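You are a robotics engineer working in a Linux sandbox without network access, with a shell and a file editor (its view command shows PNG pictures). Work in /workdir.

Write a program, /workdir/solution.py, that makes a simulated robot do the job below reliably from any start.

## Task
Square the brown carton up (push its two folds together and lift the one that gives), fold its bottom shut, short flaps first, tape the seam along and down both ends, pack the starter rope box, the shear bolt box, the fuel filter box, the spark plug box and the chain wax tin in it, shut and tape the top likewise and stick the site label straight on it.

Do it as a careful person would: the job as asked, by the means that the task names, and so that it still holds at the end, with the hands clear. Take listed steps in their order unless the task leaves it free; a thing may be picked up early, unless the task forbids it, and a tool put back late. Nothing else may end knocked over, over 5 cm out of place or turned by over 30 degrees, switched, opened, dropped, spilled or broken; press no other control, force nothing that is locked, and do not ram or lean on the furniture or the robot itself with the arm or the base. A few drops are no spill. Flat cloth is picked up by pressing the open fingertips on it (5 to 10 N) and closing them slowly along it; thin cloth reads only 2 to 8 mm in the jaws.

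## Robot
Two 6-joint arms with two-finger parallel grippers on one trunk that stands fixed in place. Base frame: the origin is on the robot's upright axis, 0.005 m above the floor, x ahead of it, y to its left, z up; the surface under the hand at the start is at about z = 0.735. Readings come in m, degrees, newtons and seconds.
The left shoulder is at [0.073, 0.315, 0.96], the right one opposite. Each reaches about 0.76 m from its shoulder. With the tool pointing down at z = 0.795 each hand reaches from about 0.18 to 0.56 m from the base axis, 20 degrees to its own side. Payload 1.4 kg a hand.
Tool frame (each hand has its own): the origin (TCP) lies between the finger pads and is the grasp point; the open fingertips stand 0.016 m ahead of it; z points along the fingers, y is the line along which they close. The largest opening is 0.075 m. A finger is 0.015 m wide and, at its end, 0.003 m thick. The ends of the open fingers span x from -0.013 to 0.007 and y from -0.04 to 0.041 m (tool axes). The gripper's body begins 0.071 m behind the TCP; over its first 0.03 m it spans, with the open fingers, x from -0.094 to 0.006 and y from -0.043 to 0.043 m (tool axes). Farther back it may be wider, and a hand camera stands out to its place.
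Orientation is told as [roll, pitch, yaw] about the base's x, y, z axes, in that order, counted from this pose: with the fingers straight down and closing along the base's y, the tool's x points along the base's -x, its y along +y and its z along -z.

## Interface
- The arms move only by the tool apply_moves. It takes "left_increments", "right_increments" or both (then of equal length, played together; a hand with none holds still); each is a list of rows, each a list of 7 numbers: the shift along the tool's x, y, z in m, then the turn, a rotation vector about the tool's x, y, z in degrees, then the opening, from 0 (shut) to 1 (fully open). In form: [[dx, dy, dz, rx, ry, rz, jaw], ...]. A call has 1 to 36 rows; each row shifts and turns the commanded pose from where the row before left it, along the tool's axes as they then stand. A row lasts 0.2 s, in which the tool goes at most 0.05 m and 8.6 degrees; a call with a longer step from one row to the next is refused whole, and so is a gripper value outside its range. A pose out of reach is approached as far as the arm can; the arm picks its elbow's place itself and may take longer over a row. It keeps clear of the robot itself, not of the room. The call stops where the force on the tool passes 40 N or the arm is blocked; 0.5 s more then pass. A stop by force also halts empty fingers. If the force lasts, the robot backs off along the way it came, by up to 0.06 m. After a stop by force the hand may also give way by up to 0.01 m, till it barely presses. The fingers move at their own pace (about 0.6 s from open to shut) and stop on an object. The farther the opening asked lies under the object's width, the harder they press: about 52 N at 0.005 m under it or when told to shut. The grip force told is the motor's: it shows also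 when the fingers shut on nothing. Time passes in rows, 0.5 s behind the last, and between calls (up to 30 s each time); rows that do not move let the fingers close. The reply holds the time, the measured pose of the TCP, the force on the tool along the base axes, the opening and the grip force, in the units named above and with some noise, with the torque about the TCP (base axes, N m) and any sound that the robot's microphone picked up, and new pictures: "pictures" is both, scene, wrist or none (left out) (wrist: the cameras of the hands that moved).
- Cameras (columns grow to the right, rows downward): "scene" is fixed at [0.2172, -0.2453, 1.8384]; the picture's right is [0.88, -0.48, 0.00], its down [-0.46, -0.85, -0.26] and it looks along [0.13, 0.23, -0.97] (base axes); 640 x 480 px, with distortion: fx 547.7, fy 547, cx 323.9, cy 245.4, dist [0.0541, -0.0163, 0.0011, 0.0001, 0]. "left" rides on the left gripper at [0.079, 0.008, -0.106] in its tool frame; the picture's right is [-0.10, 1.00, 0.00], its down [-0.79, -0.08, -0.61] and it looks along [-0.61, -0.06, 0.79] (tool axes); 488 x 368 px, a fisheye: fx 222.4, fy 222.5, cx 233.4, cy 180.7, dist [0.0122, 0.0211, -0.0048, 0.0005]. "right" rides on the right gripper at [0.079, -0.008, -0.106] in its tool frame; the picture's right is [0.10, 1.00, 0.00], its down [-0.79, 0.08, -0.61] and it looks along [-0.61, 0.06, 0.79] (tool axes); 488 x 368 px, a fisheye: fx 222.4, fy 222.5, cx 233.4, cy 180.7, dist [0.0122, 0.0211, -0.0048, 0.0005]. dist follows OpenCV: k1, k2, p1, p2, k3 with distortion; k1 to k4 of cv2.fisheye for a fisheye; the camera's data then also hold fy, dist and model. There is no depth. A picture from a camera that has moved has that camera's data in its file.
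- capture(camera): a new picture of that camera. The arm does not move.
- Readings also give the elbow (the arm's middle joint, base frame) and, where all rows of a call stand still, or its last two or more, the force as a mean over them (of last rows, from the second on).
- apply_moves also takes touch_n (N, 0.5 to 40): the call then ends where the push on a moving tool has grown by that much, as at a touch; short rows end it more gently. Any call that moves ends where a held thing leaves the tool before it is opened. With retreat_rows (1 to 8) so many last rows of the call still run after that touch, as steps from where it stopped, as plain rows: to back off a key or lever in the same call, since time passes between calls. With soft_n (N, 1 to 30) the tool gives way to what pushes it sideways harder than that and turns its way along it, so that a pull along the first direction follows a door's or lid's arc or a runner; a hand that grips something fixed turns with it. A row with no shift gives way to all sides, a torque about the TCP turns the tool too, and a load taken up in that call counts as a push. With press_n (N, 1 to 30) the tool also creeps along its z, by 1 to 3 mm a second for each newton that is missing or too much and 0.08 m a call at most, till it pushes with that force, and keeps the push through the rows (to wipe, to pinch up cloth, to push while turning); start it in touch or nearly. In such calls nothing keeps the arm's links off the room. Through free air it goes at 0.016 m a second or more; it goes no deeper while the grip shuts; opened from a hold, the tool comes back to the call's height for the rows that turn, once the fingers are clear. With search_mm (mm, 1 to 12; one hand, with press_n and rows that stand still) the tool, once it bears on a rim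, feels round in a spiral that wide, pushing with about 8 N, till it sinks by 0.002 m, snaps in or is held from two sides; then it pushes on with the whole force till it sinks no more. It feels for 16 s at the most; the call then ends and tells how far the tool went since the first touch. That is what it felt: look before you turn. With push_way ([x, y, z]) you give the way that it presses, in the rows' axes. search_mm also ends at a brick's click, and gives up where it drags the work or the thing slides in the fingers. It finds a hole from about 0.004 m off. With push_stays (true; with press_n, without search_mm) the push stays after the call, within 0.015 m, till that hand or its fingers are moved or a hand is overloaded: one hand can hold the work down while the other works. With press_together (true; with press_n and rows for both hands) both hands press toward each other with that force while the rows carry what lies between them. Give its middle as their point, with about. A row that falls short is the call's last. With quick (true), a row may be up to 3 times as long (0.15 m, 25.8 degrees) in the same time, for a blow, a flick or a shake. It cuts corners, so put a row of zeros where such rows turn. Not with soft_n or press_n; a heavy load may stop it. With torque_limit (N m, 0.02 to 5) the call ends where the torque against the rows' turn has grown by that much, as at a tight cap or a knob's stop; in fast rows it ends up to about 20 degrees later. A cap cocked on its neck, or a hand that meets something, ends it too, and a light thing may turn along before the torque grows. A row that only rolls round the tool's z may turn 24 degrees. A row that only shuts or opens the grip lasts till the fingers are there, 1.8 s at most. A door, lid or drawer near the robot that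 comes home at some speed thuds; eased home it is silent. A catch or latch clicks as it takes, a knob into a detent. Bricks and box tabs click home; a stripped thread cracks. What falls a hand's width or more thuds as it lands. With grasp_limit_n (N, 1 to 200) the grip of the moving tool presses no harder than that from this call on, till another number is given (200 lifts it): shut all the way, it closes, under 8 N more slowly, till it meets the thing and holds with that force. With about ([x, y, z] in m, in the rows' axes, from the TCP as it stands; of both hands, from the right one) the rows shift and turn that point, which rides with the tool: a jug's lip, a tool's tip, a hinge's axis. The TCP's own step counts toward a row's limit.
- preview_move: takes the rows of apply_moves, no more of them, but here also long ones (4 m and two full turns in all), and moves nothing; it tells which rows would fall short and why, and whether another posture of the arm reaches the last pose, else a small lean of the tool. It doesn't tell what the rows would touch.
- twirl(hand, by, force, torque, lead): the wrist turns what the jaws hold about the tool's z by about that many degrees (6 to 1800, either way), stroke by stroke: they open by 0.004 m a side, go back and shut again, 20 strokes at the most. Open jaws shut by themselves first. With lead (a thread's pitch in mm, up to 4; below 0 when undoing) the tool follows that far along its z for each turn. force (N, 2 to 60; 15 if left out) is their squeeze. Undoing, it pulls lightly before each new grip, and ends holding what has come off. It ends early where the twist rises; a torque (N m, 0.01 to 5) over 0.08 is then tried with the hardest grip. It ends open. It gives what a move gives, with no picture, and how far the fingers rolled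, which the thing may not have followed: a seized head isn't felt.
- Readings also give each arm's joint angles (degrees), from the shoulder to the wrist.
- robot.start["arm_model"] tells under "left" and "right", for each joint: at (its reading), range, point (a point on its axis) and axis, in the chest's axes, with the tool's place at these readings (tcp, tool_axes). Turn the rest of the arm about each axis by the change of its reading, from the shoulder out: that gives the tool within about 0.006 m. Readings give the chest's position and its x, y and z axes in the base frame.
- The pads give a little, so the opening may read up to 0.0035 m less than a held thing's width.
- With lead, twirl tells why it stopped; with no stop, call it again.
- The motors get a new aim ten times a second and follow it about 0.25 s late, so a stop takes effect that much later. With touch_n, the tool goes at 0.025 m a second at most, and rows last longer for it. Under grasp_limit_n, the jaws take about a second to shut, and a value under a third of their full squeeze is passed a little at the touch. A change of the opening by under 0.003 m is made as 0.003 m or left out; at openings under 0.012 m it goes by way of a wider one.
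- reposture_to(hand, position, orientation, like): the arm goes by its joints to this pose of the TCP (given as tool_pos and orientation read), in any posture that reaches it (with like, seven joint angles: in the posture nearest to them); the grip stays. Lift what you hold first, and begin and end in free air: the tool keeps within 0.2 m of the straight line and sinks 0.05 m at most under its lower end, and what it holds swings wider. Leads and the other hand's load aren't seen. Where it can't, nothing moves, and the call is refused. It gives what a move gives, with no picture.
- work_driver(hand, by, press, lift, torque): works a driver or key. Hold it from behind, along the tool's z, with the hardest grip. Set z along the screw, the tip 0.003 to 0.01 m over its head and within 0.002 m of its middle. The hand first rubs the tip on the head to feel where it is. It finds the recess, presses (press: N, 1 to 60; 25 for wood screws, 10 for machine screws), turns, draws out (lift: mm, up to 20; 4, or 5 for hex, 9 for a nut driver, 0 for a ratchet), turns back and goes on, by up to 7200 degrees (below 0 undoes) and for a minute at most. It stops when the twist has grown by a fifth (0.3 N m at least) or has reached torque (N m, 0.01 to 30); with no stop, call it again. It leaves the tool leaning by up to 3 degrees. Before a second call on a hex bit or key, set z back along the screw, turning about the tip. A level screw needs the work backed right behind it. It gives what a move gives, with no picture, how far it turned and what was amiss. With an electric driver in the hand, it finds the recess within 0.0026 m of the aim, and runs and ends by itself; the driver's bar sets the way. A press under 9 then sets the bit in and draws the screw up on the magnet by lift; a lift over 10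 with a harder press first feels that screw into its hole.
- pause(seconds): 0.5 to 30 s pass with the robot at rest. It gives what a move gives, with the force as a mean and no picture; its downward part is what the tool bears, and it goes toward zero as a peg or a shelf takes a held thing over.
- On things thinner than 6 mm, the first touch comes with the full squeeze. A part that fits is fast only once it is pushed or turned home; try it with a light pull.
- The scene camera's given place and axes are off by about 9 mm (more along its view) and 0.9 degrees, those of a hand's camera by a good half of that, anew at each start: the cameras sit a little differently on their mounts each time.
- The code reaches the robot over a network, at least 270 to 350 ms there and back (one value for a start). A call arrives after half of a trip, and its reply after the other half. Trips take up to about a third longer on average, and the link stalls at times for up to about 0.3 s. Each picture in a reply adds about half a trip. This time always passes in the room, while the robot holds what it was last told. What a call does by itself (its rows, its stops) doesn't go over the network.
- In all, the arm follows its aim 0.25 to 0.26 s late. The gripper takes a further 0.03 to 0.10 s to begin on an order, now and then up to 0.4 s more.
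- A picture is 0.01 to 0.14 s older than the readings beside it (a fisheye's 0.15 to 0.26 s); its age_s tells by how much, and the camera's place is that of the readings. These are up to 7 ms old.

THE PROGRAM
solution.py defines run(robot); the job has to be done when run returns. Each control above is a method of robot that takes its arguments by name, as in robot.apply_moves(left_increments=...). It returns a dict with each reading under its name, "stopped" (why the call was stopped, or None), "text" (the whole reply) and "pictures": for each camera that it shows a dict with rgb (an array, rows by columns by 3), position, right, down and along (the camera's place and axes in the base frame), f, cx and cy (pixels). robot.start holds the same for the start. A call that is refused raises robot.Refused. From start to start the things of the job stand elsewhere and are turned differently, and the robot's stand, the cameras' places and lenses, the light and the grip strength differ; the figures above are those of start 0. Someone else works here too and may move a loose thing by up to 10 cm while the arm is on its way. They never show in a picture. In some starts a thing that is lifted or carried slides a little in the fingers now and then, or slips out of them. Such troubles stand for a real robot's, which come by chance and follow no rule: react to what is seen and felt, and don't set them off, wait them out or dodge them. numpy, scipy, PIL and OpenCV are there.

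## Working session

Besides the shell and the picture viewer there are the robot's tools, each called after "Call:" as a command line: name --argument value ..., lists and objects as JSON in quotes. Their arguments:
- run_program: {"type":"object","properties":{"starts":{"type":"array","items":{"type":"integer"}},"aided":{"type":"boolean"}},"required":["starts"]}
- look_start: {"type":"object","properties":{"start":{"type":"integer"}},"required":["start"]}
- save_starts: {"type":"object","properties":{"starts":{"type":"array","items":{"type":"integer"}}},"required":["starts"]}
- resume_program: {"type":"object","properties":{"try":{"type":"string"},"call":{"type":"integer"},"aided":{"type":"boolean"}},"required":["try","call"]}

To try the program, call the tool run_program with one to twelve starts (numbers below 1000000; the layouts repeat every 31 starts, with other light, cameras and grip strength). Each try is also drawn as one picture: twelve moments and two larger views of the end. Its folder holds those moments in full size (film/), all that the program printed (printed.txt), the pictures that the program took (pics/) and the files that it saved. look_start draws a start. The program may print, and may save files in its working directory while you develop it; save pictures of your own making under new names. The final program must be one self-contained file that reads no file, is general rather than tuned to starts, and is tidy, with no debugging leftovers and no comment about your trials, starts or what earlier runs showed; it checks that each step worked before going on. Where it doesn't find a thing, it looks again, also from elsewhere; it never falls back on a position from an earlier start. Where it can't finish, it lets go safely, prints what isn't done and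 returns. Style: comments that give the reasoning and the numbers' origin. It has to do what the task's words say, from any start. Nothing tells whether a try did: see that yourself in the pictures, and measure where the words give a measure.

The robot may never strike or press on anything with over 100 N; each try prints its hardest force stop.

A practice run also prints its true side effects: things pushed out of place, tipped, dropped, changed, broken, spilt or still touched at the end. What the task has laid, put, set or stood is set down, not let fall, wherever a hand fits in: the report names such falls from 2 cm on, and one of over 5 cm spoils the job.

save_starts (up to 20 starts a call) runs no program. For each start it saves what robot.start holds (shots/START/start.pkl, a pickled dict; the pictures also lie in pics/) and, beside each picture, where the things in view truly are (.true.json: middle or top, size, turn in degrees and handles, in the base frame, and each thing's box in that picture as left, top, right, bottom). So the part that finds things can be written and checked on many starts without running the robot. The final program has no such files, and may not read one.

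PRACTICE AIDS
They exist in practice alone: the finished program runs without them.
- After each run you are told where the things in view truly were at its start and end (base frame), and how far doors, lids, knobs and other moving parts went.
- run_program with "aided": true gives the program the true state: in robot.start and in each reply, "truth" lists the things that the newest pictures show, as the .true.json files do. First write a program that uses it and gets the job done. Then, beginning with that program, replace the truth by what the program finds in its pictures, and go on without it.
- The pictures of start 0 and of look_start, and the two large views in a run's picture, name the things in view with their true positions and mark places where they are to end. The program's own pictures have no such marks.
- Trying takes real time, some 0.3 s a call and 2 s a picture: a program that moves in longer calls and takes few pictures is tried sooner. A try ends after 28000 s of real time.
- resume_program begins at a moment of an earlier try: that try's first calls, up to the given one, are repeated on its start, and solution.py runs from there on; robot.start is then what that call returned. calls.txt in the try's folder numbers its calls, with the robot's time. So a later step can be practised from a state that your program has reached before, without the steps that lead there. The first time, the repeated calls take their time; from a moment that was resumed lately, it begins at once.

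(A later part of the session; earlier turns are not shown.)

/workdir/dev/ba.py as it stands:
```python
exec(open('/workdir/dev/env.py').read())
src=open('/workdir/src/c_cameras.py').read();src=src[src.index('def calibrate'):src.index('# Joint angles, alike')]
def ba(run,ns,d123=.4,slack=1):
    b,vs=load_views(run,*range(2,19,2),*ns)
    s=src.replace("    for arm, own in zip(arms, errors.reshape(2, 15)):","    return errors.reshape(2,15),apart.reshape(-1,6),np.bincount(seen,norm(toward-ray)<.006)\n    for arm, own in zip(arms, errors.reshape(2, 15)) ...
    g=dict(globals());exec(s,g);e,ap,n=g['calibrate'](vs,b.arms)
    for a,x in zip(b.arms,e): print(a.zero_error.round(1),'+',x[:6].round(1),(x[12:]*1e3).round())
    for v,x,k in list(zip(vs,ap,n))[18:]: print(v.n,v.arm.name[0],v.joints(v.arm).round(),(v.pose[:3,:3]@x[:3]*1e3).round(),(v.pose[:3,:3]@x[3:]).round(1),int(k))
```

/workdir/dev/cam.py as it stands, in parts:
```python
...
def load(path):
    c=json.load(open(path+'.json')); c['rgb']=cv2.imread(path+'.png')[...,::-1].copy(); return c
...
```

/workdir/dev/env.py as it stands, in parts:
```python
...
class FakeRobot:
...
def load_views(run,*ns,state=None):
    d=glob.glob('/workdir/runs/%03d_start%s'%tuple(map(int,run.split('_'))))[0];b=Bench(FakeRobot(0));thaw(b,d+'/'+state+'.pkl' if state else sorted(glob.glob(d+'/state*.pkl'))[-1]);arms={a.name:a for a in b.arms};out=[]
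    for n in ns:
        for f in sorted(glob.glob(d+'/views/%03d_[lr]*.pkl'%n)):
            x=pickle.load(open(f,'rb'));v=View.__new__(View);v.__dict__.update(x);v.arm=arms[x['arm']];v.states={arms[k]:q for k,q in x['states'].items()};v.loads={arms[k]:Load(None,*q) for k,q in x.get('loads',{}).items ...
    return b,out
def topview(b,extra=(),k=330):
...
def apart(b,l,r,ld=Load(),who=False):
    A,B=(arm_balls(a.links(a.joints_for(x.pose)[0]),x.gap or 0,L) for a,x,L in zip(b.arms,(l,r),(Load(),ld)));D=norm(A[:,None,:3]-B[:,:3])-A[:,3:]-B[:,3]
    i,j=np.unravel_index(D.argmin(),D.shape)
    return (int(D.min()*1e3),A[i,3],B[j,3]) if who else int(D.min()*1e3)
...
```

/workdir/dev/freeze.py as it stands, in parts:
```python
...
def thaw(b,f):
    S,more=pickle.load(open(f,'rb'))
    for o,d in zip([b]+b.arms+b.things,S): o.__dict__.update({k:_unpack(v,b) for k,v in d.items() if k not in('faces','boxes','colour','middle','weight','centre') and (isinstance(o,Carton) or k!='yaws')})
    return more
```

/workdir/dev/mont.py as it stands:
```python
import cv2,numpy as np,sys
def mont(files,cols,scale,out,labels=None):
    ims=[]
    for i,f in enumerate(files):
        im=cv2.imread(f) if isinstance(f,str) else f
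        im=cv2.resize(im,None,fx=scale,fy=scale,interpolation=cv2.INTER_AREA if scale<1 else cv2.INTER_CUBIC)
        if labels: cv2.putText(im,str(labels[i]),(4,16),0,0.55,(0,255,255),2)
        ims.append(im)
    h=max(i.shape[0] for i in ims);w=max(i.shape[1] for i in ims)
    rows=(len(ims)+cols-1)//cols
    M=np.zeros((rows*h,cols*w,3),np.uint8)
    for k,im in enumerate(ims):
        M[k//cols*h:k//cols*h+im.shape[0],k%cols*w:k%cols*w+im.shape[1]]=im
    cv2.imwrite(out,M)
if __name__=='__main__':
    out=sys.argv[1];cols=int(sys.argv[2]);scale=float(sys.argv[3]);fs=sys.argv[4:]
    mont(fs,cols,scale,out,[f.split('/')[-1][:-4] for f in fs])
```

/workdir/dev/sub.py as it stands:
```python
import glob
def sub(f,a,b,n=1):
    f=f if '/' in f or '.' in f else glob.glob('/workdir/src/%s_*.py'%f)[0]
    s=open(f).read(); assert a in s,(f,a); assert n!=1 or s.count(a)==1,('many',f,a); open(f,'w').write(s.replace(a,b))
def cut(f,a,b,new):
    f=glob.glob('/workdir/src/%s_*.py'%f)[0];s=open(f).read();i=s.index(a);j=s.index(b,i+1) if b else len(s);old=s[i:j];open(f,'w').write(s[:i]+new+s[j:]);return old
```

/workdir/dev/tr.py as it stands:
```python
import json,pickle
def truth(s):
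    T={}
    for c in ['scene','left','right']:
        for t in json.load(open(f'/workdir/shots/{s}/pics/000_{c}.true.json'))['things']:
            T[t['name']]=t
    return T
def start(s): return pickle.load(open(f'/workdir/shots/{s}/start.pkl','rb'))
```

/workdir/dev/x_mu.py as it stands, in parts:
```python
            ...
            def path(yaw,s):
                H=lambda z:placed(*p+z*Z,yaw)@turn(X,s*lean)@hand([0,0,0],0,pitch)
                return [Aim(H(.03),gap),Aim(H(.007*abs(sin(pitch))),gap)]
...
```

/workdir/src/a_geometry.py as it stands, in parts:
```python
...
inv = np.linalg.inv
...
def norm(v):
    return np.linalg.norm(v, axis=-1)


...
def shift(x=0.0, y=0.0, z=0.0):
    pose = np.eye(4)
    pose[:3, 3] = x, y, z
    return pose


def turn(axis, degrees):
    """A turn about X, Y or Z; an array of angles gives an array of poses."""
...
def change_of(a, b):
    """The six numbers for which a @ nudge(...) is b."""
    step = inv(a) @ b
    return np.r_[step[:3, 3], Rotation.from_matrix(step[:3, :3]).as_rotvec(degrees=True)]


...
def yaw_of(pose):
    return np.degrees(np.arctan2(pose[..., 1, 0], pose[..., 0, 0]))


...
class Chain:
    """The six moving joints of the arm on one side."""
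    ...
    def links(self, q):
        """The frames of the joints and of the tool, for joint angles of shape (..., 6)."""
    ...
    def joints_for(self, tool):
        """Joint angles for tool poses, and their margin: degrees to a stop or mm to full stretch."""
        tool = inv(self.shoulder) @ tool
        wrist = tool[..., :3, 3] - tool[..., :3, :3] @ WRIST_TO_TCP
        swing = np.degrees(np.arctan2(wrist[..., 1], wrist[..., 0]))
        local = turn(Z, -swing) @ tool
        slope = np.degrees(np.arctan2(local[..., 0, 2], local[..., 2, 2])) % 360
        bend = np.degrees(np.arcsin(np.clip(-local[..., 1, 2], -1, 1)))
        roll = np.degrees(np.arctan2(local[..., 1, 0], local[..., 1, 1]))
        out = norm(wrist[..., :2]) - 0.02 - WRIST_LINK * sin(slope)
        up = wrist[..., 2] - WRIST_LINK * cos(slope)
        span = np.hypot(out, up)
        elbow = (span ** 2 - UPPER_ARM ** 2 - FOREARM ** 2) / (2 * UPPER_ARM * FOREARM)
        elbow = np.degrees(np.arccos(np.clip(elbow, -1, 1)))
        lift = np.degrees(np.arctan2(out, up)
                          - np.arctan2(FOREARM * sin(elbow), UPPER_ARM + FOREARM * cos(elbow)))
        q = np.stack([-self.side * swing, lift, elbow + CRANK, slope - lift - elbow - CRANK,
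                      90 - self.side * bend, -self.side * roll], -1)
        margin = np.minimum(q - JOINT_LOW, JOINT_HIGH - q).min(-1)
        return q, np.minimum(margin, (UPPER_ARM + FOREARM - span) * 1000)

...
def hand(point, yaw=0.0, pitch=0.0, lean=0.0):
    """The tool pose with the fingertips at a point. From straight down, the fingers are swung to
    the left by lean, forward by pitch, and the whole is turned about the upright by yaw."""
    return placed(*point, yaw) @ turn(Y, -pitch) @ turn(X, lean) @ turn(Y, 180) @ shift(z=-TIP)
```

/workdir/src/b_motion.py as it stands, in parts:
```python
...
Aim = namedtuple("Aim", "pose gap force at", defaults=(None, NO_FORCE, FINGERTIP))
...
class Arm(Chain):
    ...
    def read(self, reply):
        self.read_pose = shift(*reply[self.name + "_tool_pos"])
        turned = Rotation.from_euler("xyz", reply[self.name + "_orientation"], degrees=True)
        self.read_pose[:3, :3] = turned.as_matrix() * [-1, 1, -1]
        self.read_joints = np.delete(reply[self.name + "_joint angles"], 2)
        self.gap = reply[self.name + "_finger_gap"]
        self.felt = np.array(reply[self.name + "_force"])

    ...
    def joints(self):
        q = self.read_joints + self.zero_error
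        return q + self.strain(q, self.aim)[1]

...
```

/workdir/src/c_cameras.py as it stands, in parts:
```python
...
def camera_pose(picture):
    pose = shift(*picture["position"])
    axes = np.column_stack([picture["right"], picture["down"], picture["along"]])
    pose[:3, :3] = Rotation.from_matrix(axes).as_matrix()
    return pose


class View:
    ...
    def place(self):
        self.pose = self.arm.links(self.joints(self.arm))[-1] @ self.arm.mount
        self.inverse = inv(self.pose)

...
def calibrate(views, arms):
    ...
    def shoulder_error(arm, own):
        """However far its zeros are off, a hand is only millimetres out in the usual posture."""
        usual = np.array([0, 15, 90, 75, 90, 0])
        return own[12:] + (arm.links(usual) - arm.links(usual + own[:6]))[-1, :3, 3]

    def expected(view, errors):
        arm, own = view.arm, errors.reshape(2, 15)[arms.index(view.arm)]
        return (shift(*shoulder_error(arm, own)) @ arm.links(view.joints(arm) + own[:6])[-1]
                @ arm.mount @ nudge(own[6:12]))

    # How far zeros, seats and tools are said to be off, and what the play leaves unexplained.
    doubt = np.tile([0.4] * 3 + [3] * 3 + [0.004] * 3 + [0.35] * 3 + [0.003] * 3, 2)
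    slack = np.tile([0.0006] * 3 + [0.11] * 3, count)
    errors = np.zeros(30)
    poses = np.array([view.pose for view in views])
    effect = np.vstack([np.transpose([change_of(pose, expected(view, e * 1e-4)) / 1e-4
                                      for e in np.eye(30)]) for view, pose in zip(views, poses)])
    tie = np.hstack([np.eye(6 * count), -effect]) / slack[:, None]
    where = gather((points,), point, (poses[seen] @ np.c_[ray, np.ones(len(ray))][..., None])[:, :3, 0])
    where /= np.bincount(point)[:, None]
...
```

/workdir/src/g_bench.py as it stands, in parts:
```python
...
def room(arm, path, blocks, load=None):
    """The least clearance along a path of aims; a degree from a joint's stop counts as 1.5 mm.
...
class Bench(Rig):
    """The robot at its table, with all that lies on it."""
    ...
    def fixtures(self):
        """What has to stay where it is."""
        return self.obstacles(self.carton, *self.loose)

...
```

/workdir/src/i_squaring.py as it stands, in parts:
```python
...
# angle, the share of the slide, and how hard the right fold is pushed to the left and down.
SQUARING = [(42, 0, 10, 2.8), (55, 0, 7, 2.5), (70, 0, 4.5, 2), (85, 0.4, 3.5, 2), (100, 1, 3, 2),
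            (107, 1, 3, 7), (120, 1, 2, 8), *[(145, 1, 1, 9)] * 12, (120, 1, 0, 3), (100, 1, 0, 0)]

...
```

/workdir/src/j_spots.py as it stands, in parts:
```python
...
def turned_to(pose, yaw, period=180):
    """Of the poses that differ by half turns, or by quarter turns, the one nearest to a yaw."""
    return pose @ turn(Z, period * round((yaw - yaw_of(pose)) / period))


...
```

```bash
cd /workdir && cat > /tmp/a.py <<'E'
exec(open('/workdir/dev/ba.py').read())
for run in ('111_7','111_29','111_0','111_12'):
    d='runs/'+run.replace('_','_start');ns=sorted({int(f[-14:].split('/')[-1][:3] if 0 else os.path.basename(f)[:3]) for f in glob.glob(d+'/views/*_[lr]*.pkl')});b,vs=load_views(run,*ns[9:])
    vs.sort(key=lambda v:v.joints(v.arm)[2]);pick=sorted({v.n for v in vs[:5]}|{v.n for v in sorted(vs,key=lambda v:-v.joints(v.arm)[1]-.6*v.joints(v.arm)[2])[:2]});print(run)
    ba(run,pick,slack=30)
E
python3 /tmp/a.py
```

```text
111_7
[-0.  -0.   0.3  5.  -0.7 -0.5] + [ 0.  -0.   0.1 -0.1 -0.   0. ] [ 0.  0. -0.]
[-0.1  0.2 -0.6 -2.3 -0.4  0.8] + [ 0.   0.1 -0.1  0.1  0.   0. ] [ 0. -0.  0.]
51 l [ 11.  30. 121. -11.  56.  18.] [-1.  2.  1.] [ 0.  -0.   0.1] 155
51 r [ -7.  15. 128.  11.  60. -12.] [ 6. -6.  4.] [-0.   0.1  0. ] 79
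60 l [ 19.  32. 122. -17.  60.  24.] [ 12.   6. -10.] [-0.  -0.3 -0. ] 79
60 r [ -3.   4. 114.  34.  62.  -8.] [ 0. -1. -0.] [-0. -0. -0.] 113
169 l [-18.  73.  26.  83.  91. -32.] [-17. -10.  -7.] [-0.3  1.1 -0.4] 453
182 l [-19.  72.  29.  82.  91. -32.] [-16.  -8.  -6.] [-0.2  0.9 -0.3] 497
195 l [-18.  74.  25.  84.  91. -32.] [-18.  -9.  -7.] [-0.3  0.9 -0.3] 515
208 l [-18.  72.  29.  82.  91. -32.] [-16.  -9.  -7.] [-0.3  1.  -0.4] 516
211 l [-18.  71.  31.  81.  91. -31.] [-17.  -8.  -8.] [-0.4  1.  -0.3] 490
211 r [ 28.  42.  51.  69.  75. -35.] [ 0. -1. -0.] [ 0.1 -0.2  0. ] 140
111_29
[ 0.3 -0.2 -0.2 -2.6  1.  -1.2] + [ 0.   0.  -0.1  0.1  0.  -0. ] [-0. -0. -0.]
[ 0.  -0.3 -0.   4.3 -0.2  2.1] + [-0.  -0.  -0.1  0.1  0.  -0. ] [ 0.  0. -0.]
29 l [ 27.  19. 134. -16.  68.  42.] [-0.  1.  0.] [ 0.  -0.1  0.2] 162
29 r [-26.   8. 128.  36.  52. -45.] [-2.  1.  1.] [-0.1  0.5  0.1] 58
38 l [ 34.  26. 128. -18.  74.  47.] [3. 1. 0.] [ 0.  -0.1  0.2] 62
38 r [-21.  -2. 114.  58.  53. -39.] [-1.  1.  1.] [-0.1  0.2  0.1] 132
145 l [ 27. -25. 106.  68.  73. -25.] [ 1. -1. -1.] [-0.  -0.1  0.2] 249
145 r [ 39.  30.  64.  70.  71. -47.] [ 0. -1.  1.] [0.1 0.  0.2] 165
147 l [-7. 56. 55. 72. 90. 19.] [-1.  0.  0.] [-0.1  0.   0.1] 55
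224 l [ -3. -16. 139.  45.  41. -74.] [-1. -1.  0.] [ 0.2 -0.1 -0. ] 189
224 r [ 39.  31.  60.  73.  71. -47.] [-0. -1.  2.] [ 0.3 -0.   0.3] 173
264 l [ 53.  36.  66.  54. 106.  30.] [ 1. -0. -1.] [ 0.1 -0.4 -0. ] 180
264 r [15. 30. 68. 54. 41. 93.] [ 0. -0. -1.] [ 0.4 -0.1 -0.2] 156
304 l [ 55.  28.  85.  44. 106.  31.] [ 2. -1. -2.] [ 0.1 -0.4  0.2] 208
304 r [13. 31. 54. 82. 40. 80.] [-1. -0.  0.] [ 0.4 -0.2 -0.2] 121
111_0
[-0.6  0.1 -0.1 -1.2 -2.3  2.1] + [-0.  -0.  -0.   0.1 -0.  -0. ] [-0.  0. -0.]
[-0.4  0.2 -0.  -1.4 -0.8 -1.4] + [-0.   0.1  0.  -0.1  0.  -0. ] [ 0. -0. -0.]
61 l [ 22.  20. 144. -32.  69.  33.] [4. 0. 1.] [-0.2  0.1  0. ] 66
61 r [ -2.  -3. 120.  39.  59. -15.] [ 0. -0. -0.] [-0.1  0.   0.1] 229
97 l [  2.  -9. 115.  59.  42. -69.] [ 1. -0.  0.] [ 0.1 -0.2 -0. ] 332
97 r [ 44.  31.  51.  77. 103.  30.] [-1.  0. -1.] [ 0.  0. -0.] 304
243 l [  9. -14. 141.  33.  43. -63.] [ 1. -1.  0.] [ 0.1 -0.  -0.1] 212
243 r [ 35.  34.  61.  74.  68. -58.] [-1. -1.  0.] [ 0.  -0.1  0.1] 201
249 l [ 28.   4. 108.  36.  86.  61.] [0. 0. 0.] [-0.2  0.1  0. ] 114
249 r [23. 42. 51. 73. 70.  1.] [-1. -0. -0.] [-0.1 -0.  -0.1] 190
256 l [ 25.   1. 135.  -4.  76.  66.] [1. 0. 0.] [-0.2  0.1 -0.1] 89
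256 r [19. 46. 46. 77. 59. -2.] [-1. -0.  1.] [-0.1 -0.  -0. ] 192
304 l [ 21.  15. 166. -57. 113. -75.] [-1. -0.  0.] [ 0.1  0.  -0.1] 180
313 l [ 57.  50.  55.  66. 148. -10.] [-1.  1. -0.] [0.1 0.2 0. ] 291
313 r [ -11.   25.   92.   76.   42. -106.] [ 0. -0.  0.] [-0.1 -0.2  0.2] 202
111_12
[-0.4  0.  -0.3 -3.  -1.4 -0.8] + [ 0.   0.1  0.  -0.1 -0.  -0. ] [-0.  0.  0.]
[-0.4  0.1 -0.7  1.6 -1.   1.2] + [-0.   0.  -0.1  0.1 -0.   0. ] [ 0. -0. -0.]
44 l [-33.  54.  63.  63.  90.  -0.] [ 0. -1.  0.] [-0.1  0.1 -0.1] 32
55 l [ 16.  28. 131. -27.  72.  36.] [ 8.  4. -4.] [-0.  -0.1  0. ] 53
55 r [  7.  21.  91.  41.  64. -17.] [-1. -0.  0.] [ 0.1 -0.1  0. ] 220
58 l [ 59.  17. 145. -50. 100. -57.] [1. 2. 0.] [ 0.1 -0.2 -0. ] 203
58 r [ -1.  -4. 127.  29.  48. -50.] [-1. -1.  0.] [-0.  -0.1  0. ] 136
93 l [28. 19. 73. 56. 81. 54.] [ 1.  0. -1.] [0.  0.  0.1] 201
93 r [17. 23. 65. 64. 71.  8.] [-1.  1.  0.] [ 0.2  0.  -0. ] 327
100 l [ 25.  11. 106.  17.  69.  59.] [ 1.  0. -1.] [ 0.1 -0.   0. ] 201
100 r [11. 23. 66. 63. 60.  8.] [-0.  1.  0.] [ 0.1 -0.  -0. ] 355
118 l [ 51.  28.  67.  49. 108.  23.] [-1. -1. -1.] [ 0.2 -0.   0. ] 305
118 r [ 17.  20.  76.  31.  40. 105.] [ 1. -1. -1.] [ 0.4 -0.1 -0.1] 270
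139 l [ 29.  -2.  99.  51.  74. -23.] [ 1. -2. -1.] [ 0.1 -0.1 -0. ] 277
139 r [ 18.  24.  55.  54.  49. 107.] [ 1. -1. -0.] [ 0.5 -0.2 -0.1] 242
```

```bash
cd /workdir && cat > /tmp/a.py <<'E'
exec(open('/workdir/dev/ba.py').read())
def ba2(run,ns,model):
    b,vs=load_views(run,*range(2,19,2),*ns)
    for a in b.arms: a.zero_error=np.zeros(6);a.shoulder=Chain(a.side,.74).shoulder
    for v in vs: v.place()
    s=src.replace("    for arm, own in zip(arms, errors.reshape(2, 15)):","    return errors.reshape(2,15),apart.reshape(-1,6),np.median(norm(toward-ray))\n    for arm, own in zip(arms, errors.reshape(2, 15)):")
    if model=='B': s=s.replace("shift(*shoulder_error(arm, own)) @ arm.links(view","shift(*own[12:]+(arm.links(view.joints(arm))-arm.links(view.joints(arm)+own[:6]*[0,0,0,1,1,1]))[-1,:3,3]) @ arm.links(view")
    if model=='C': s=s.replace("shift(*shoulder_error(arm, own)) @ arm.links(view","shift(*own[12:]) @ arm.links(view").replace("[0.4] * 3 + [3] * 3","[9] * 6")
    g=dict(globals());exec(s,g);e,ap,n=g['calibrate'](vs,b.arms)
    print(run,model,len(ns),'rms %.2f mm %.3f deg, pix %.5f'%(1e3*ap[:,:3].std(),ap[:,3:].std(),n),*[str(x[:6].round(1))+str((x[12:]*1e3).round()) for x in e])
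for m in 'ABC': ba2('111_7',(),m)
for m in 'ABC': ba2('111_7',(160,167,169,173,180,186),m)
for m in 'ABC': ba2('111_29',(),m)
E
python3 /tmp/a.py
```

```text
111_7 A 0 rms 0.29 mm 0.115 deg, pix 0.00099 [ 0.  -0.   0.3  5.  -0.7 -0.5][-2. -1. -1.] [-0.1  0.2 -0.6 -2.3 -0.4  0.8][ 2. -0.  1.]
111_7 B 0 rms 1.21 mm 0.119 deg, pix 0.00104 [-0.6 -1.4  3.6  3.  -0.7 -0.3][ 9. -2.  1.] [ 0.7  0.7 -2.3 -1.2 -0.4  0.8][-9. -5. -4.]
111_7 C 0 rms 0.28 mm 0.114 deg, pix 0.00099 [-3.  -0.1  0.4  4.9 -0.7 -0.5][-0.  1. -2.] [ 2.9  0.3 -1.  -1.9 -0.4  0.8][ 0. -2.  3.]
111_7 A 6 rms 1.52 mm 0.226 deg, pix 0.00106 [ 0.1  1.2 -2.1  6.1 -0.4 -0.7][-1.  2. -4.] [-0.2  0.4 -0.7 -2.6 -0.6  0.9][ 2. -7. -5.]
111_7 B 6 rms 2.43 mm 0.234 deg, pix 0.00111 [-0.2  0.8  1.7  2.7 -0.5 -0.6][ 8.  2. -5.] [ 0.3  1.  -2.6 -1.3 -0.5  0.8][ -8. -13. -16.]
111_7 C 6 rms 1.49 mm 0.224 deg, pix 0.00106 [-1.9  1.4 -2.6  6.5 -0.4 -0.7][ 3.  3. -8.] [ 1.9  0.5 -1.  -2.4 -0.5  0.9][-2. -9. -0.]
111_29 A 0 rms 0.29 mm 0.157 deg, pix 0.00106 [ 0.2 -0.2 -0.2 -2.6  1.  -1.2][-1. -1. -1.] [ 0.1 -0.3 -0.   4.3 -0.2  2. ][-0.  0. -1.]
111_29 B 0 rms 0.96 mm 0.167 deg, pix 0.00112 [ 1.1  0.5 -2.  -1.4  1.  -1.4][-7. -0. -4.] [-0.9 -1.4  2.8  2.5 -0.2  2.1][ 8. -2.  2.]
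111_29 C 0 rms 0.29 mm 0.157 deg, pix 0.00106 [ 3.3 -0.2 -0.3 -2.5  1.  -1.2][ 1. -1.  2.] [-3.  -0.3  0.   4.2 -0.1  2.1][-1. -0. -4.]
```

```bash
cd /workdir && cat > /tmp/a.py <<'E'
exec(open('/workdir/dev/env.py').read())
b,vs=load_views('111_7',2,6,60,160,167,169,173,180,186)
fs=sorted(glob.glob('runs/111_start7/pics/*_left.png'));I={f:cv2.imread(f)[::8,::8,::-1].astype(int) for f in fs}
J0=json.load(open(fs[0][:-4]+'.json'))
for v in vs:
    if v.arm is not b.left: continue
    f=min(fs,key=lambda f:np.abs(I[f]-v.rgb[::8,::8]).mean());J=json.load(open(f[:-4]+'.json'));P=camera_pose(J)
    M=inv(Chain(1).links(v.states[b.left][0])[-1])@P;print(v.n,v.states[b.left][0].round(),(M[:3,3]*1e3).round(1),change_of(b.left.mount,M)[3:].round(1))
E
python3 /tmp/a.py
```

```text
2 [ 18.  11.  80.  70. 120.  23.] [  77.8    7.9 -109.2] [-1.4 -0.  -0.6]
6 [-43.  22.  64.  68.  92.  -7.] [  78.2    8.8 -109.6] [-1.5  0.  -0. ]
60 [ 19.  32. 122. -22.  61.  25.] [  73.3    5.7 -106.3] [-1.5 -1.   0. ]
160 [ -4.  51.  69.  36.  77. -33.] [  74.7   10.  -111.1] [-1.4  0.3  0.5]
167 [-23.  43.  84.  30.  77. -35.] [  75.3   10.8 -110.7] [-1.3  0.3  0.6]
169 [-18.  73.  26.  78.  92. -32.] [  78.4    7.5 -113.5] [-0.9  0.3  0.3]
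173 [-20.  60.  51.  55.  84. -34.] [  76.9   10.2 -112.4] [-1.3  0.3  0.5]
180 [-21.  53.  65.  48.  84. -33.] [  75.5    8.5 -111.6] [-1.4  0.4  0.4]
186 [-19.  67.  39.  66.  88. -32.] [  77.8    9.9 -112.9] [-1.3  0.4  0.4]
```

```bash
cd /workdir && python3 - <<'E'
exec(open('/workdir/dev/sub.py').read())
sub('a',"- span) * 1000)","- span) * 400)")
sub('a','their margin: degrees to a stop or mm to full stretch."""','their margin in degrees to a stop. Near full stretch\n        the readings are poor; there 2.5 mm count as a degree."""')
sub('i',"(85, 0.4, 3.5, 2), (100, 1, 3, 2),\n            ","(80, 0, 4, 2), (88, 0.4, 3.5, 2),\n            (100, 1, 3, 2), ")
E
cat > /tmp/a.py <<'E'
exec(open('/workdir/dev/env.py').read())
ims=[]
for s,k in ((1,2),(9,0)):
    b=Bench(FakeRobot(0));thaw(b,'/tmp/df%d.pkl'%s);ims.append(topview(b,k=600)[:440,100:660]);g=b.goods[k];a=b.left
    out=np.degrees(np.arctan2(*(g.pose-a.shoulder)[1::-1,3]));F=turned_to(g.pose,out-90)@turn(Z,90);print(s,out,yaw_of(F))
    for pitch in (25,30,35,40,45,50,55):
        print(pitch,[int(1e3*room(a,[Aim(F@hand([x,0,z+h],0,pitch),.04) for h in (0,.025)],b.fixtures())) for x,z in ((0,g.size[2]),(g.width/2+.02,g.size[2]-.012))])
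cv2.imwrite('v/a.png',np.hstack(ims))
E
python3 /tmp/a.py
```

```text
1 -9.299760463511848 11.000000000000004
25 [-1000, -1000]
30 [-1000, -1000]
35 [-1000, -1000]
40 [10, -1000]
45 [10, 0]
50 [8, 2]
55 [8, 2]
9 3.111863628003924 3.999999999999993
25 [-1000, -1000]
30 [6, -1000]
35 [20, -1000]
40 [33, 5]
45 [34, 17]
50 [21, 9]
55 [7, -4]
```

View /workdir/v/a.png

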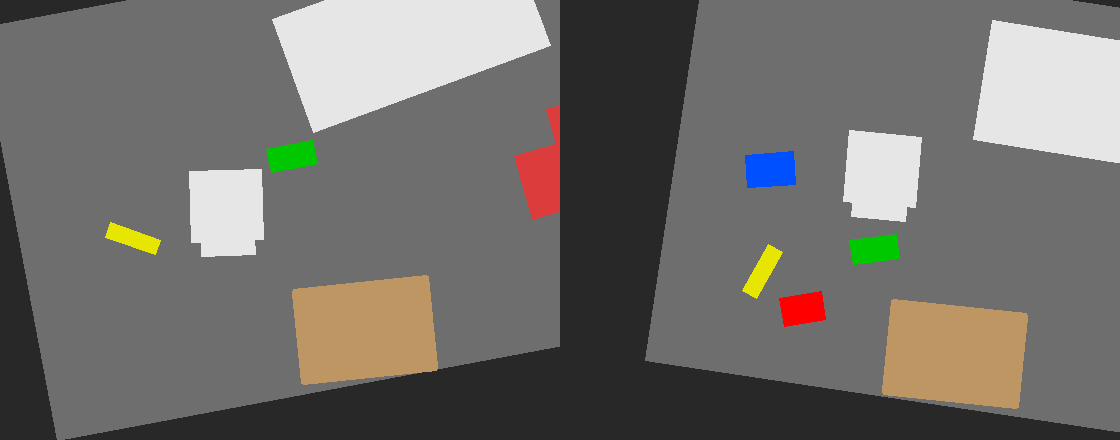

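```bash
cd /workdir && wc -l src/*.py && cat src/a_*.py src/b_*.py
```

```text
   170 src/a_geometry.py
   197 src/b_motion.py
   173 src/c_cameras.py
   177 src/d_shapes.py
   201 src/e_sight.py
   217 src/f_things.py
   312 src/g_bench.py
   146 src/h_carrying.py
   172 src/i_squaring.py
   272 src/j_spots.py
    99 src/k_flaps.py
   151 src/l_taping.py
    57 src/m_packing.py
    93 src/n_label.py
    63 src/z_run.py
  2500 total
"""Square up a carton, fold and tape its bottom, pack it, fold and tape its top, label it.

Lengths are in metres, angles in degrees, forces in newtons; a pose is a 4 x 4 matrix. Places are
told in the table frame: the base frame, raised so that the table's top is at z = 0.
"""
import contextlib
import copy
import itertools
from collections import namedtuple

import cv2
import numpy as np
from scipy.linalg import block_diag
from scipy.sparse import coo_matrix
from scipy.sparse.csgraph import connected_components, dijkstra
from scipy.spatial.transform import Rotation


class Failed(Exception):
    """A step did not do what it should."""


# ---------------------------------------------------------------- geometry

X, Y, Z = np.eye(3)
inv = np.linalg.inv


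def cos(degrees):
    return np.cos(np.radians(degrees))


def sin(degrees):
    return np.sin(np.radians(degrees))


def norm(v):
    return np.linalg.norm(v, axis=-1)


def unit(v):
    return v / np.maximum(norm(v), 1e-12)[..., None]


def wrap(degrees, period=360):
    return (degrees + period / 2) % period - period / 2


def shift(x=0.0, y=0.0, z=0.0):
    pose = np.eye(4)
    pose[:3, 3] = x, y, z
    return pose


def turn(axis, degrees):
    """A turn about X, Y or Z; an array of angles gives an array of poses."""
    i, j = (np.argmax(axis) + [1, 2]) % 3
    pose = np.zeros(np.shape(degrees) + (4, 4)) + np.eye(4)
    pose[..., i, i] = pose[..., j, j] = cos(degrees)
    pose[..., j, i] = sin(degrees)
    pose[..., i, j] = -pose[..., j, i]
    return pose


def nudge(change):
    """The pose for a shift and a rotation vector, six numbers in all."""
    pose = shift(*change[:3])
    pose[:3, :3] = Rotation.from_rotvec(change[3:6], degrees=True).as_matrix()
    return pose


def change_of(a, b):
    """The six numbers for which a @ nudge(...) is b."""
    step = inv(a) @ b
    return np.r_[step[:3, 3], Rotation.from_matrix(step[:3, :3]).as_rotvec(degrees=True)]


def between(a, b, share):
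    return a @ nudge(change_of(a, b) * share)


def placed(x, y, z, yaw):
    return shift(x, y, z) @ turn(Z, yaw)


def yaw_of(pose):
    return np.degrees(np.arctan2(pose[..., 1, 0], pose[..., 0, 0]))


def upright(pose):
    """The pose on the table under one that is nearly level."""
    return placed(*pose[:2, 3], 0, yaw_of(pose))


def apply(pose, points):
    return np.asarray(points, float) @ pose[:3, :3].T + pose[:3, 3]


# ---------------------------------------------------------------- the arms' kinematics

# Sizes and ranges are those of robot.start["arm_model"]. Its third joint never moves and is left
# out; the forearm is cranked against the elbow's reading.
SIDES = {"left": 1, "right": -1}
UPPER_ARM, FOREARM, WRIST_LINK, CRANK = 0.264, 0.2522, 0.0738, 13.76
WRIST_TO_TCP = np.array([0.044, 0.0, 0.1664])
JOINT_LOW = np.array([-148, -88, 2, -88, 2, -118])
JOINT_HIGH = np.array([173, 118, 175, 88, 178, 118])
TIP = 0.016  # the fingertips stand this far ahead of the TCP
OPENING = 0.075


class Chain:
    """The six moving joints of the arm on one side."""

    def __init__(self, side, table_height=0.0):
        self.side = side
        self.axes = np.array([-side * Z, Y, Y, Y, -side * X, -side * Z])
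        self.shoulder = shift(0.06, 0.3 * side, 0.96 - table_height)

    def links(self, q):
        """The frames of the joints and of the tool, for joint angles of shape (..., 6)."""
        q = np.moveaxis(np.asarray(q, float), -1, 0)
        steps = [self.shoulder @ turn(Z, -self.side * q[0]),
                 shift(0.02) @ turn(Y, q[1]),
                 shift(z=UPPER_ARM) @ turn(Y, q[2] - CRANK),
                 shift(z=FOREARM) @ turn(Y, q[3] + CRANK),
                 shift(z=WRIST_LINK) @ turn(X, -self.side * (q[4] - 90)),
                 turn(Z, -self.side * q[5]),
                 shift(*WRIST_TO_TCP)]
        return np.stack(list(itertools.accumulate(steps, np.matmul)), -3)

    def joints_for(self, tool):
        """Joint angles for tool poses, and their margin in degrees to a stop. Near full stretch
        the readings are poor; there 2.5 mm count as a degree."""
        tool = inv(self.shoulder) @ tool
        wrist = tool[..., :3, 3] - tool[..., :3, :3] @ WRIST_TO_TCP
        swing = np.degrees(np.arctan2(wrist[..., 1], wrist[..., 0]))
        local = turn(Z, -swing) @ tool
        slope = np.degrees(np.arctan2(local[..., 0, 2], local[..., 2, 2])) % 360
        bend = np.degrees(np.arcsin(np.clip(-local[..., 1, 2], -1, 1)))
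        roll = np.degrees(np.arctan2(local[..., 1, 0], local[..., 1, 1]))
        out = norm(wrist[..., :2]) - 0.02 - WRIST_LINK * sin(slope)
        up = wrist[..., 2] - WRIST_LINK * cos(slope)
        span = np.hypot(out, up)
        elbow = (span ** 2 - UPPER_ARM ** 2 - FOREARM ** 2) / (2 * UPPER_ARM * FOREARM)
        elbow = np.degrees(np.arccos(np.clip(elbow, -1, 1)))
        lift = np.degrees(np.arctan2(out, up)
                          - np.arctan2(FOREARM * sin(elbow), UPPER_ARM + FOREARM * cos(elbow)))
        q = np.stack([-self.side * swing, lift, elbow + CRANK, slope - lift - elbow - CRANK,
                      90 - self.side * bend, -self.side * roll], -1)
        margin = np.minimum(q - JOINT_LOW, JOINT_HIGH - q).min(-1)
        return q, np.minimum(margin, (UPPER_ARM + FOREARM - span) * 400)

    def torques(self, frames, point, force):
        """The joint torques that a force at a point gives."""
        axes = (frames[..., :6, :3, :3] @ self.axes[..., None])[..., 0]
        return (axes * np.cross(point - frames[..., :6, :3, 3], force)).sum(-1)

    def own_weight(self, frames):
        """Joint torques from the links' weights (estimated from their sizes), at their middles."""
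        ends = frames[:, :3, 3]
        middles = np.vstack([(ends[1:5] + ends[2:6]) / 2, apply(frames[5], [0.015, 0, 0.075])])
        weights = np.array([12.7, 9.8, 4.4, 3.9, 6.9])
        return np.tril(self.torques(frames, middles[:, None], -weights[:, None, None] * Z), 1).sum(0)


def hand(point, yaw=0.0, pitch=0.0, lean=0.0):
    """The tool pose with the fingertips at a point. From straight down, the fingers are swung to
    the left by lean, forward by pitch, and the whole is turned about the upright by yaw."""
    return placed(*point, yaw) @ turn(Y, -pitch) @ turn(X, lean) @ turn(Y, 180) @ shift(z=-TIP)


# ---------------------------------------------------------------- moving the arms

# The joints give like springs (degrees per N m, from 80 and 10 N m per radian), and friction makes
# them trail their command by TRAIL. Unseen by the motors, the links bend by a further 7 % of that
# give and the gears have a little play. All this is fed forward, so that a hand gets to where it
# is sent and pushes there with the force that is asked.
GIVE = np.degrees(1 / np.array([80, 80, 80, 10, 10, 10]))
TRAIL = np.array([0.2, 0.68, 0.6, 0.46, 0.41, 0.37])
BEND, PLAY = 0.07 * GIVE, 0.12
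SWEEP = np.array([1.7, 1.7, 1.4, 1, 1, 1])  # how far a degree of each joint moves the hand
NO_FORCE = np.zeros(3)
FINGERTIP = TIP * Z

# Where a hand is to go: the tool's pose, the jaws' gap (None keeps it), the force that it is to
# exert there and the point of the tool frame that exerts it.
Aim = namedtuple("Aim", "pose gap force at", defaults=(None, NO_FORCE, FINGERTIP))
# What a hand carries: its weight, and its centre of mass, pose and shape in the tool frame.
Load = namedtuple("Load", "thing weight centre seat blocks balls",
                  defaults=(None, 0.0, FINGERTIP, None, (), np.zeros((0, 4))))


class Arm(Chain):
    """One arm: what it was last told, what it reads, and how its readings are off."""

    def __init__(self, name, reply):
        super().__init__(SIDES[name], 0.74)  # good to a centimetre; the survey measures it
        self.name = name
        self.zero_error = np.zeros(6)
        self.heading = np.zeros(6)  # the way each joint last went, from -1 to 1
        self.load = Load()
        self.read(reply)
        self.command = self.read_pose
        self.mount = inv(self.read_pose) @ camera_pose(reply["pictures"][name])
        self.aim = Aim(self.links(self.read_joints)[-1], OPENING)
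        self.grey = None  # the table's colour in this hand's camera
        self.motor_aim = self.read_joints

    def read(self, reply):
        self.read_pose = shift(*reply[self.name + "_tool_pos"])
        turned = Rotation.from_euler("xyz", reply[self.name + "_orientation"], degrees=True)
        self.read_pose[:3, :3] = turned.as_matrix() * [-1, 1, -1]
        self.read_joints = np.delete(reply[self.name + "_joint angles"], 2)
        self.gap = reply[self.name + "_finger_gap"]
        self.felt = np.array(reply[self.name + "_force"])

    def strain(self, q, aim):
        """The joint torques from load and push, and the joints' unread bending with them."""
        frames = self.links(q)
        outer = (self.torques(frames, apply(frames[-1], aim.at), -aim.force)
                 + self.torques(frames, apply(frames[-1], self.load.centre),
                           -self.load.weight * Z))
        total = outer + self.own_weight(frames)
        # The play is taken up the way the torque goes; an unloaded link lags behind its motor.
        return outer, BEND * total + PLAY * np.tanh(total * GIVE * 9 - self.heading * 2)

    @property
    def joints(self):
        q = self.read_joints + self.zero_error
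        return q + self.strain(q, self.aim)[1]

    @property
    def pose(self):
        return self.links(self.joints)[-1]

    @property
    def tip(self):
        return apply(self.pose, FINGERTIP)

    @property
    def miss(self):
        """How far the point that it works with is from its aim."""
        return apply(self.pose, self.aim.at) - apply(self.aim.pose, self.aim.at)

    def command_for(self, aim):
        q, margin = self.joints_for(aim.pose)
        if margin < -4:  # more than any zero error could make up for
            raise Failed(f"the {self.name} hand cannot reach that far")
        outer, bent = self.strain(q, aim)
        q = q - self.zero_error - GIVE * outer
        self.heading = np.clip(self.heading + (q - self.motor_aim) / 0.12, -1, 1)
        self.motor_aim = q
        # The elbow is kept a little bent: stretched, it could go over to the other side.
        q = np.clip(q - bent + TRAIL * self.heading, JOINT_LOW + [1, 1, 18, 1, 1, 1], JOINT_HIGH - 1)
        return Chain(self.side).links(q)[-1]

    def increment(self, command, gap):
        row = [*change_of(self.command, command).tolist(), float(gap / OPENING)]
        self.command, self.aim = command, self.aim._replace(gap=gap)
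        return row


def blend(a, b, share):
    """An aim part of the way from a to b; b's point of action goes along a straight line."""
    at = shift(*b.at)
    return Aim(between(a.pose @ at, b.pose @ at, share) @ inv(at), a.gap if b.gap is None else b.gap,
               a.force + (b.force - a.force) * share, b.at)


def rows_needed(a, b, step, swing):
    change = change_of(a, b)
    return int(max(norm(change[:3]) / step, norm(change[3:]) / swing) + 0.999)


def in_step(paths, speed, rest):
    """Each arm's aims along its path, in rows of 0.2 s; a turn counts as a shift 0.2 m from its
    axis, and a force builds up by 2 N a row at most."""
    ways = {arm: [arm.aim] for arm in paths}
    for k in range(max(map(len, paths.values())) + rest):
        legs = [(ways[arm][-1], path[min(k, len(path) - 1)]) for arm, path in paths.items()]
        count = max(max(rows_needed(a.pose, b.pose, 0.2 * speed, np.degrees(speed)),
                        int(norm(b.force - a.force) / 2), 1) for a, b in legs)
        for way, (a, b) in zip(ways.values(), legs):
            way += [blend(a, b, (n + 1) / count) for n in range(count)]
    return {arm: way[1:] for arm, way in ways.items()}


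def within_limits(rows):
    """Rows of (command, gap) for each arm, with those cut up that are longer than the robot takes."""
    short, last = [], {arm: (arm.command, None) for arm in rows[0]}
    for row in rows:
        parts = max(1, *(rows_needed(last[arm][0], row[arm][0], 0.049, 8.5) for arm in row))
        short += [{arm: (between(last[arm][0], command, (n + 1) / parts), gap)
                   for arm, (command, gap) in row.items()} for n in range(parts)]
        last = row
    return short


def eased(routes):
    """Joint angles, row by row, along lines from each arm's aim through its route."""
    routes = {arm: np.array([arm.joints_for(arm.aim.pose)[0], *route]) for arm, route in routes.items()}
    along = {arm: np.r_[0, np.cumsum(norm(np.diff(route, axis=0) * SWEEP))]
             for arm, route in routes.items()}
    count = int(max(way[-1] for way in along.values()) / 9) + 4
    shares = np.cumsum(np.minimum(np.minimum(np.arange(count) + 1, count - np.arange(count)), 4))
    return {arm: np.transpose([np.interp(shares / shares[-1] * along[arm][-1], along[arm], column)
                               for column in route.T]) for arm, route in routes.items()}


class Rig:
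    """The robot with both its arms."""

    def __init__(self, robot):
        self.robot = robot
        self.left, self.right = self.arms = [Arm(name, robot.start) for name in SIDES]

    def call(self, control, **arguments):
        try:
            reply = getattr(self.robot, control)(**arguments)
        except self.robot.Refused as refusal:
            raise Failed(f"{control} was refused: {refusal}") from refusal
        for arm in self.arms:
            arm.read(reply)
        return reply

    def move(self, paths, speed=0.12, rest=0, **options):
        """Take arms through their lists of aims, in step with each other, and then stand still
        for some rows. Returns the last reply, with all that was heard on the way."""
        ways, heard = in_step(paths, speed, rest), ""
        rows = within_limits([{arm: (arm.command_for(aim), aim.gap) for arm, aim in zip(ways, aims)}
                              for aims in zip(*ways.values())])
        for first in range(0, len(rows), 36):
            part = {arm.name + "_increments": [arm.increment(*row[arm]) for row in rows[first:first + 36]]
                    for arm in paths}
            reply = self.call("apply_moves", **part, **options)
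            heard += str(reply.get("heard") or "")
            if reply["stopped"] or any("out of reach" in key for key in reply):
                self.lose_track(paths)
                raise Failed(f"a move ended early ({reply['stopped'] or 'out of reach'})")
        for arm, way in ways.items():
            arm.aim = way[-1]
        return dict(reply, heard=heard)

    def lose_track(self, arms):
        """After a broken-off call the command is unknown; going to the pose as read sets it."""
        for arm in arms:
            pose = arm.command = arm.read_pose
            angles = Rotation.from_matrix(pose[:3, :3] * [-1, 1, -1]).as_euler("xyz", degrees=True)
            try:
                self.call("reposture_to", hand=arm.name, position=pose[:3, 3].tolist(),
                          orientation=angles.tolist())
            except Failed:
                pass  # a stop by force has itself put the command there
            arm.aim = Aim(arm.pose, arm.aim.gap)

    def swing(self, ways, gap=None):
        """Take arms through joint angles, one set of them a row."""
        return self.move({arm: [Aim(pose, gap) for pose in arm.links(way)[:, -1]]
                          for arm, way in ways.items()}, speed=0.5)

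    def look(self, arms=None):
        """New views from the hands' cameras. A picture is up to 0.26 s old and the arm trails by
        as much again, so the arms first stand still."""
        arms = arms or self.arms
        reply = self.move({arm: [arm.aim] for arm in arms}, pictures="wrist")
        return [View(reply["pictures"][arm.name], arm, self.arms) for arm in arms]
```

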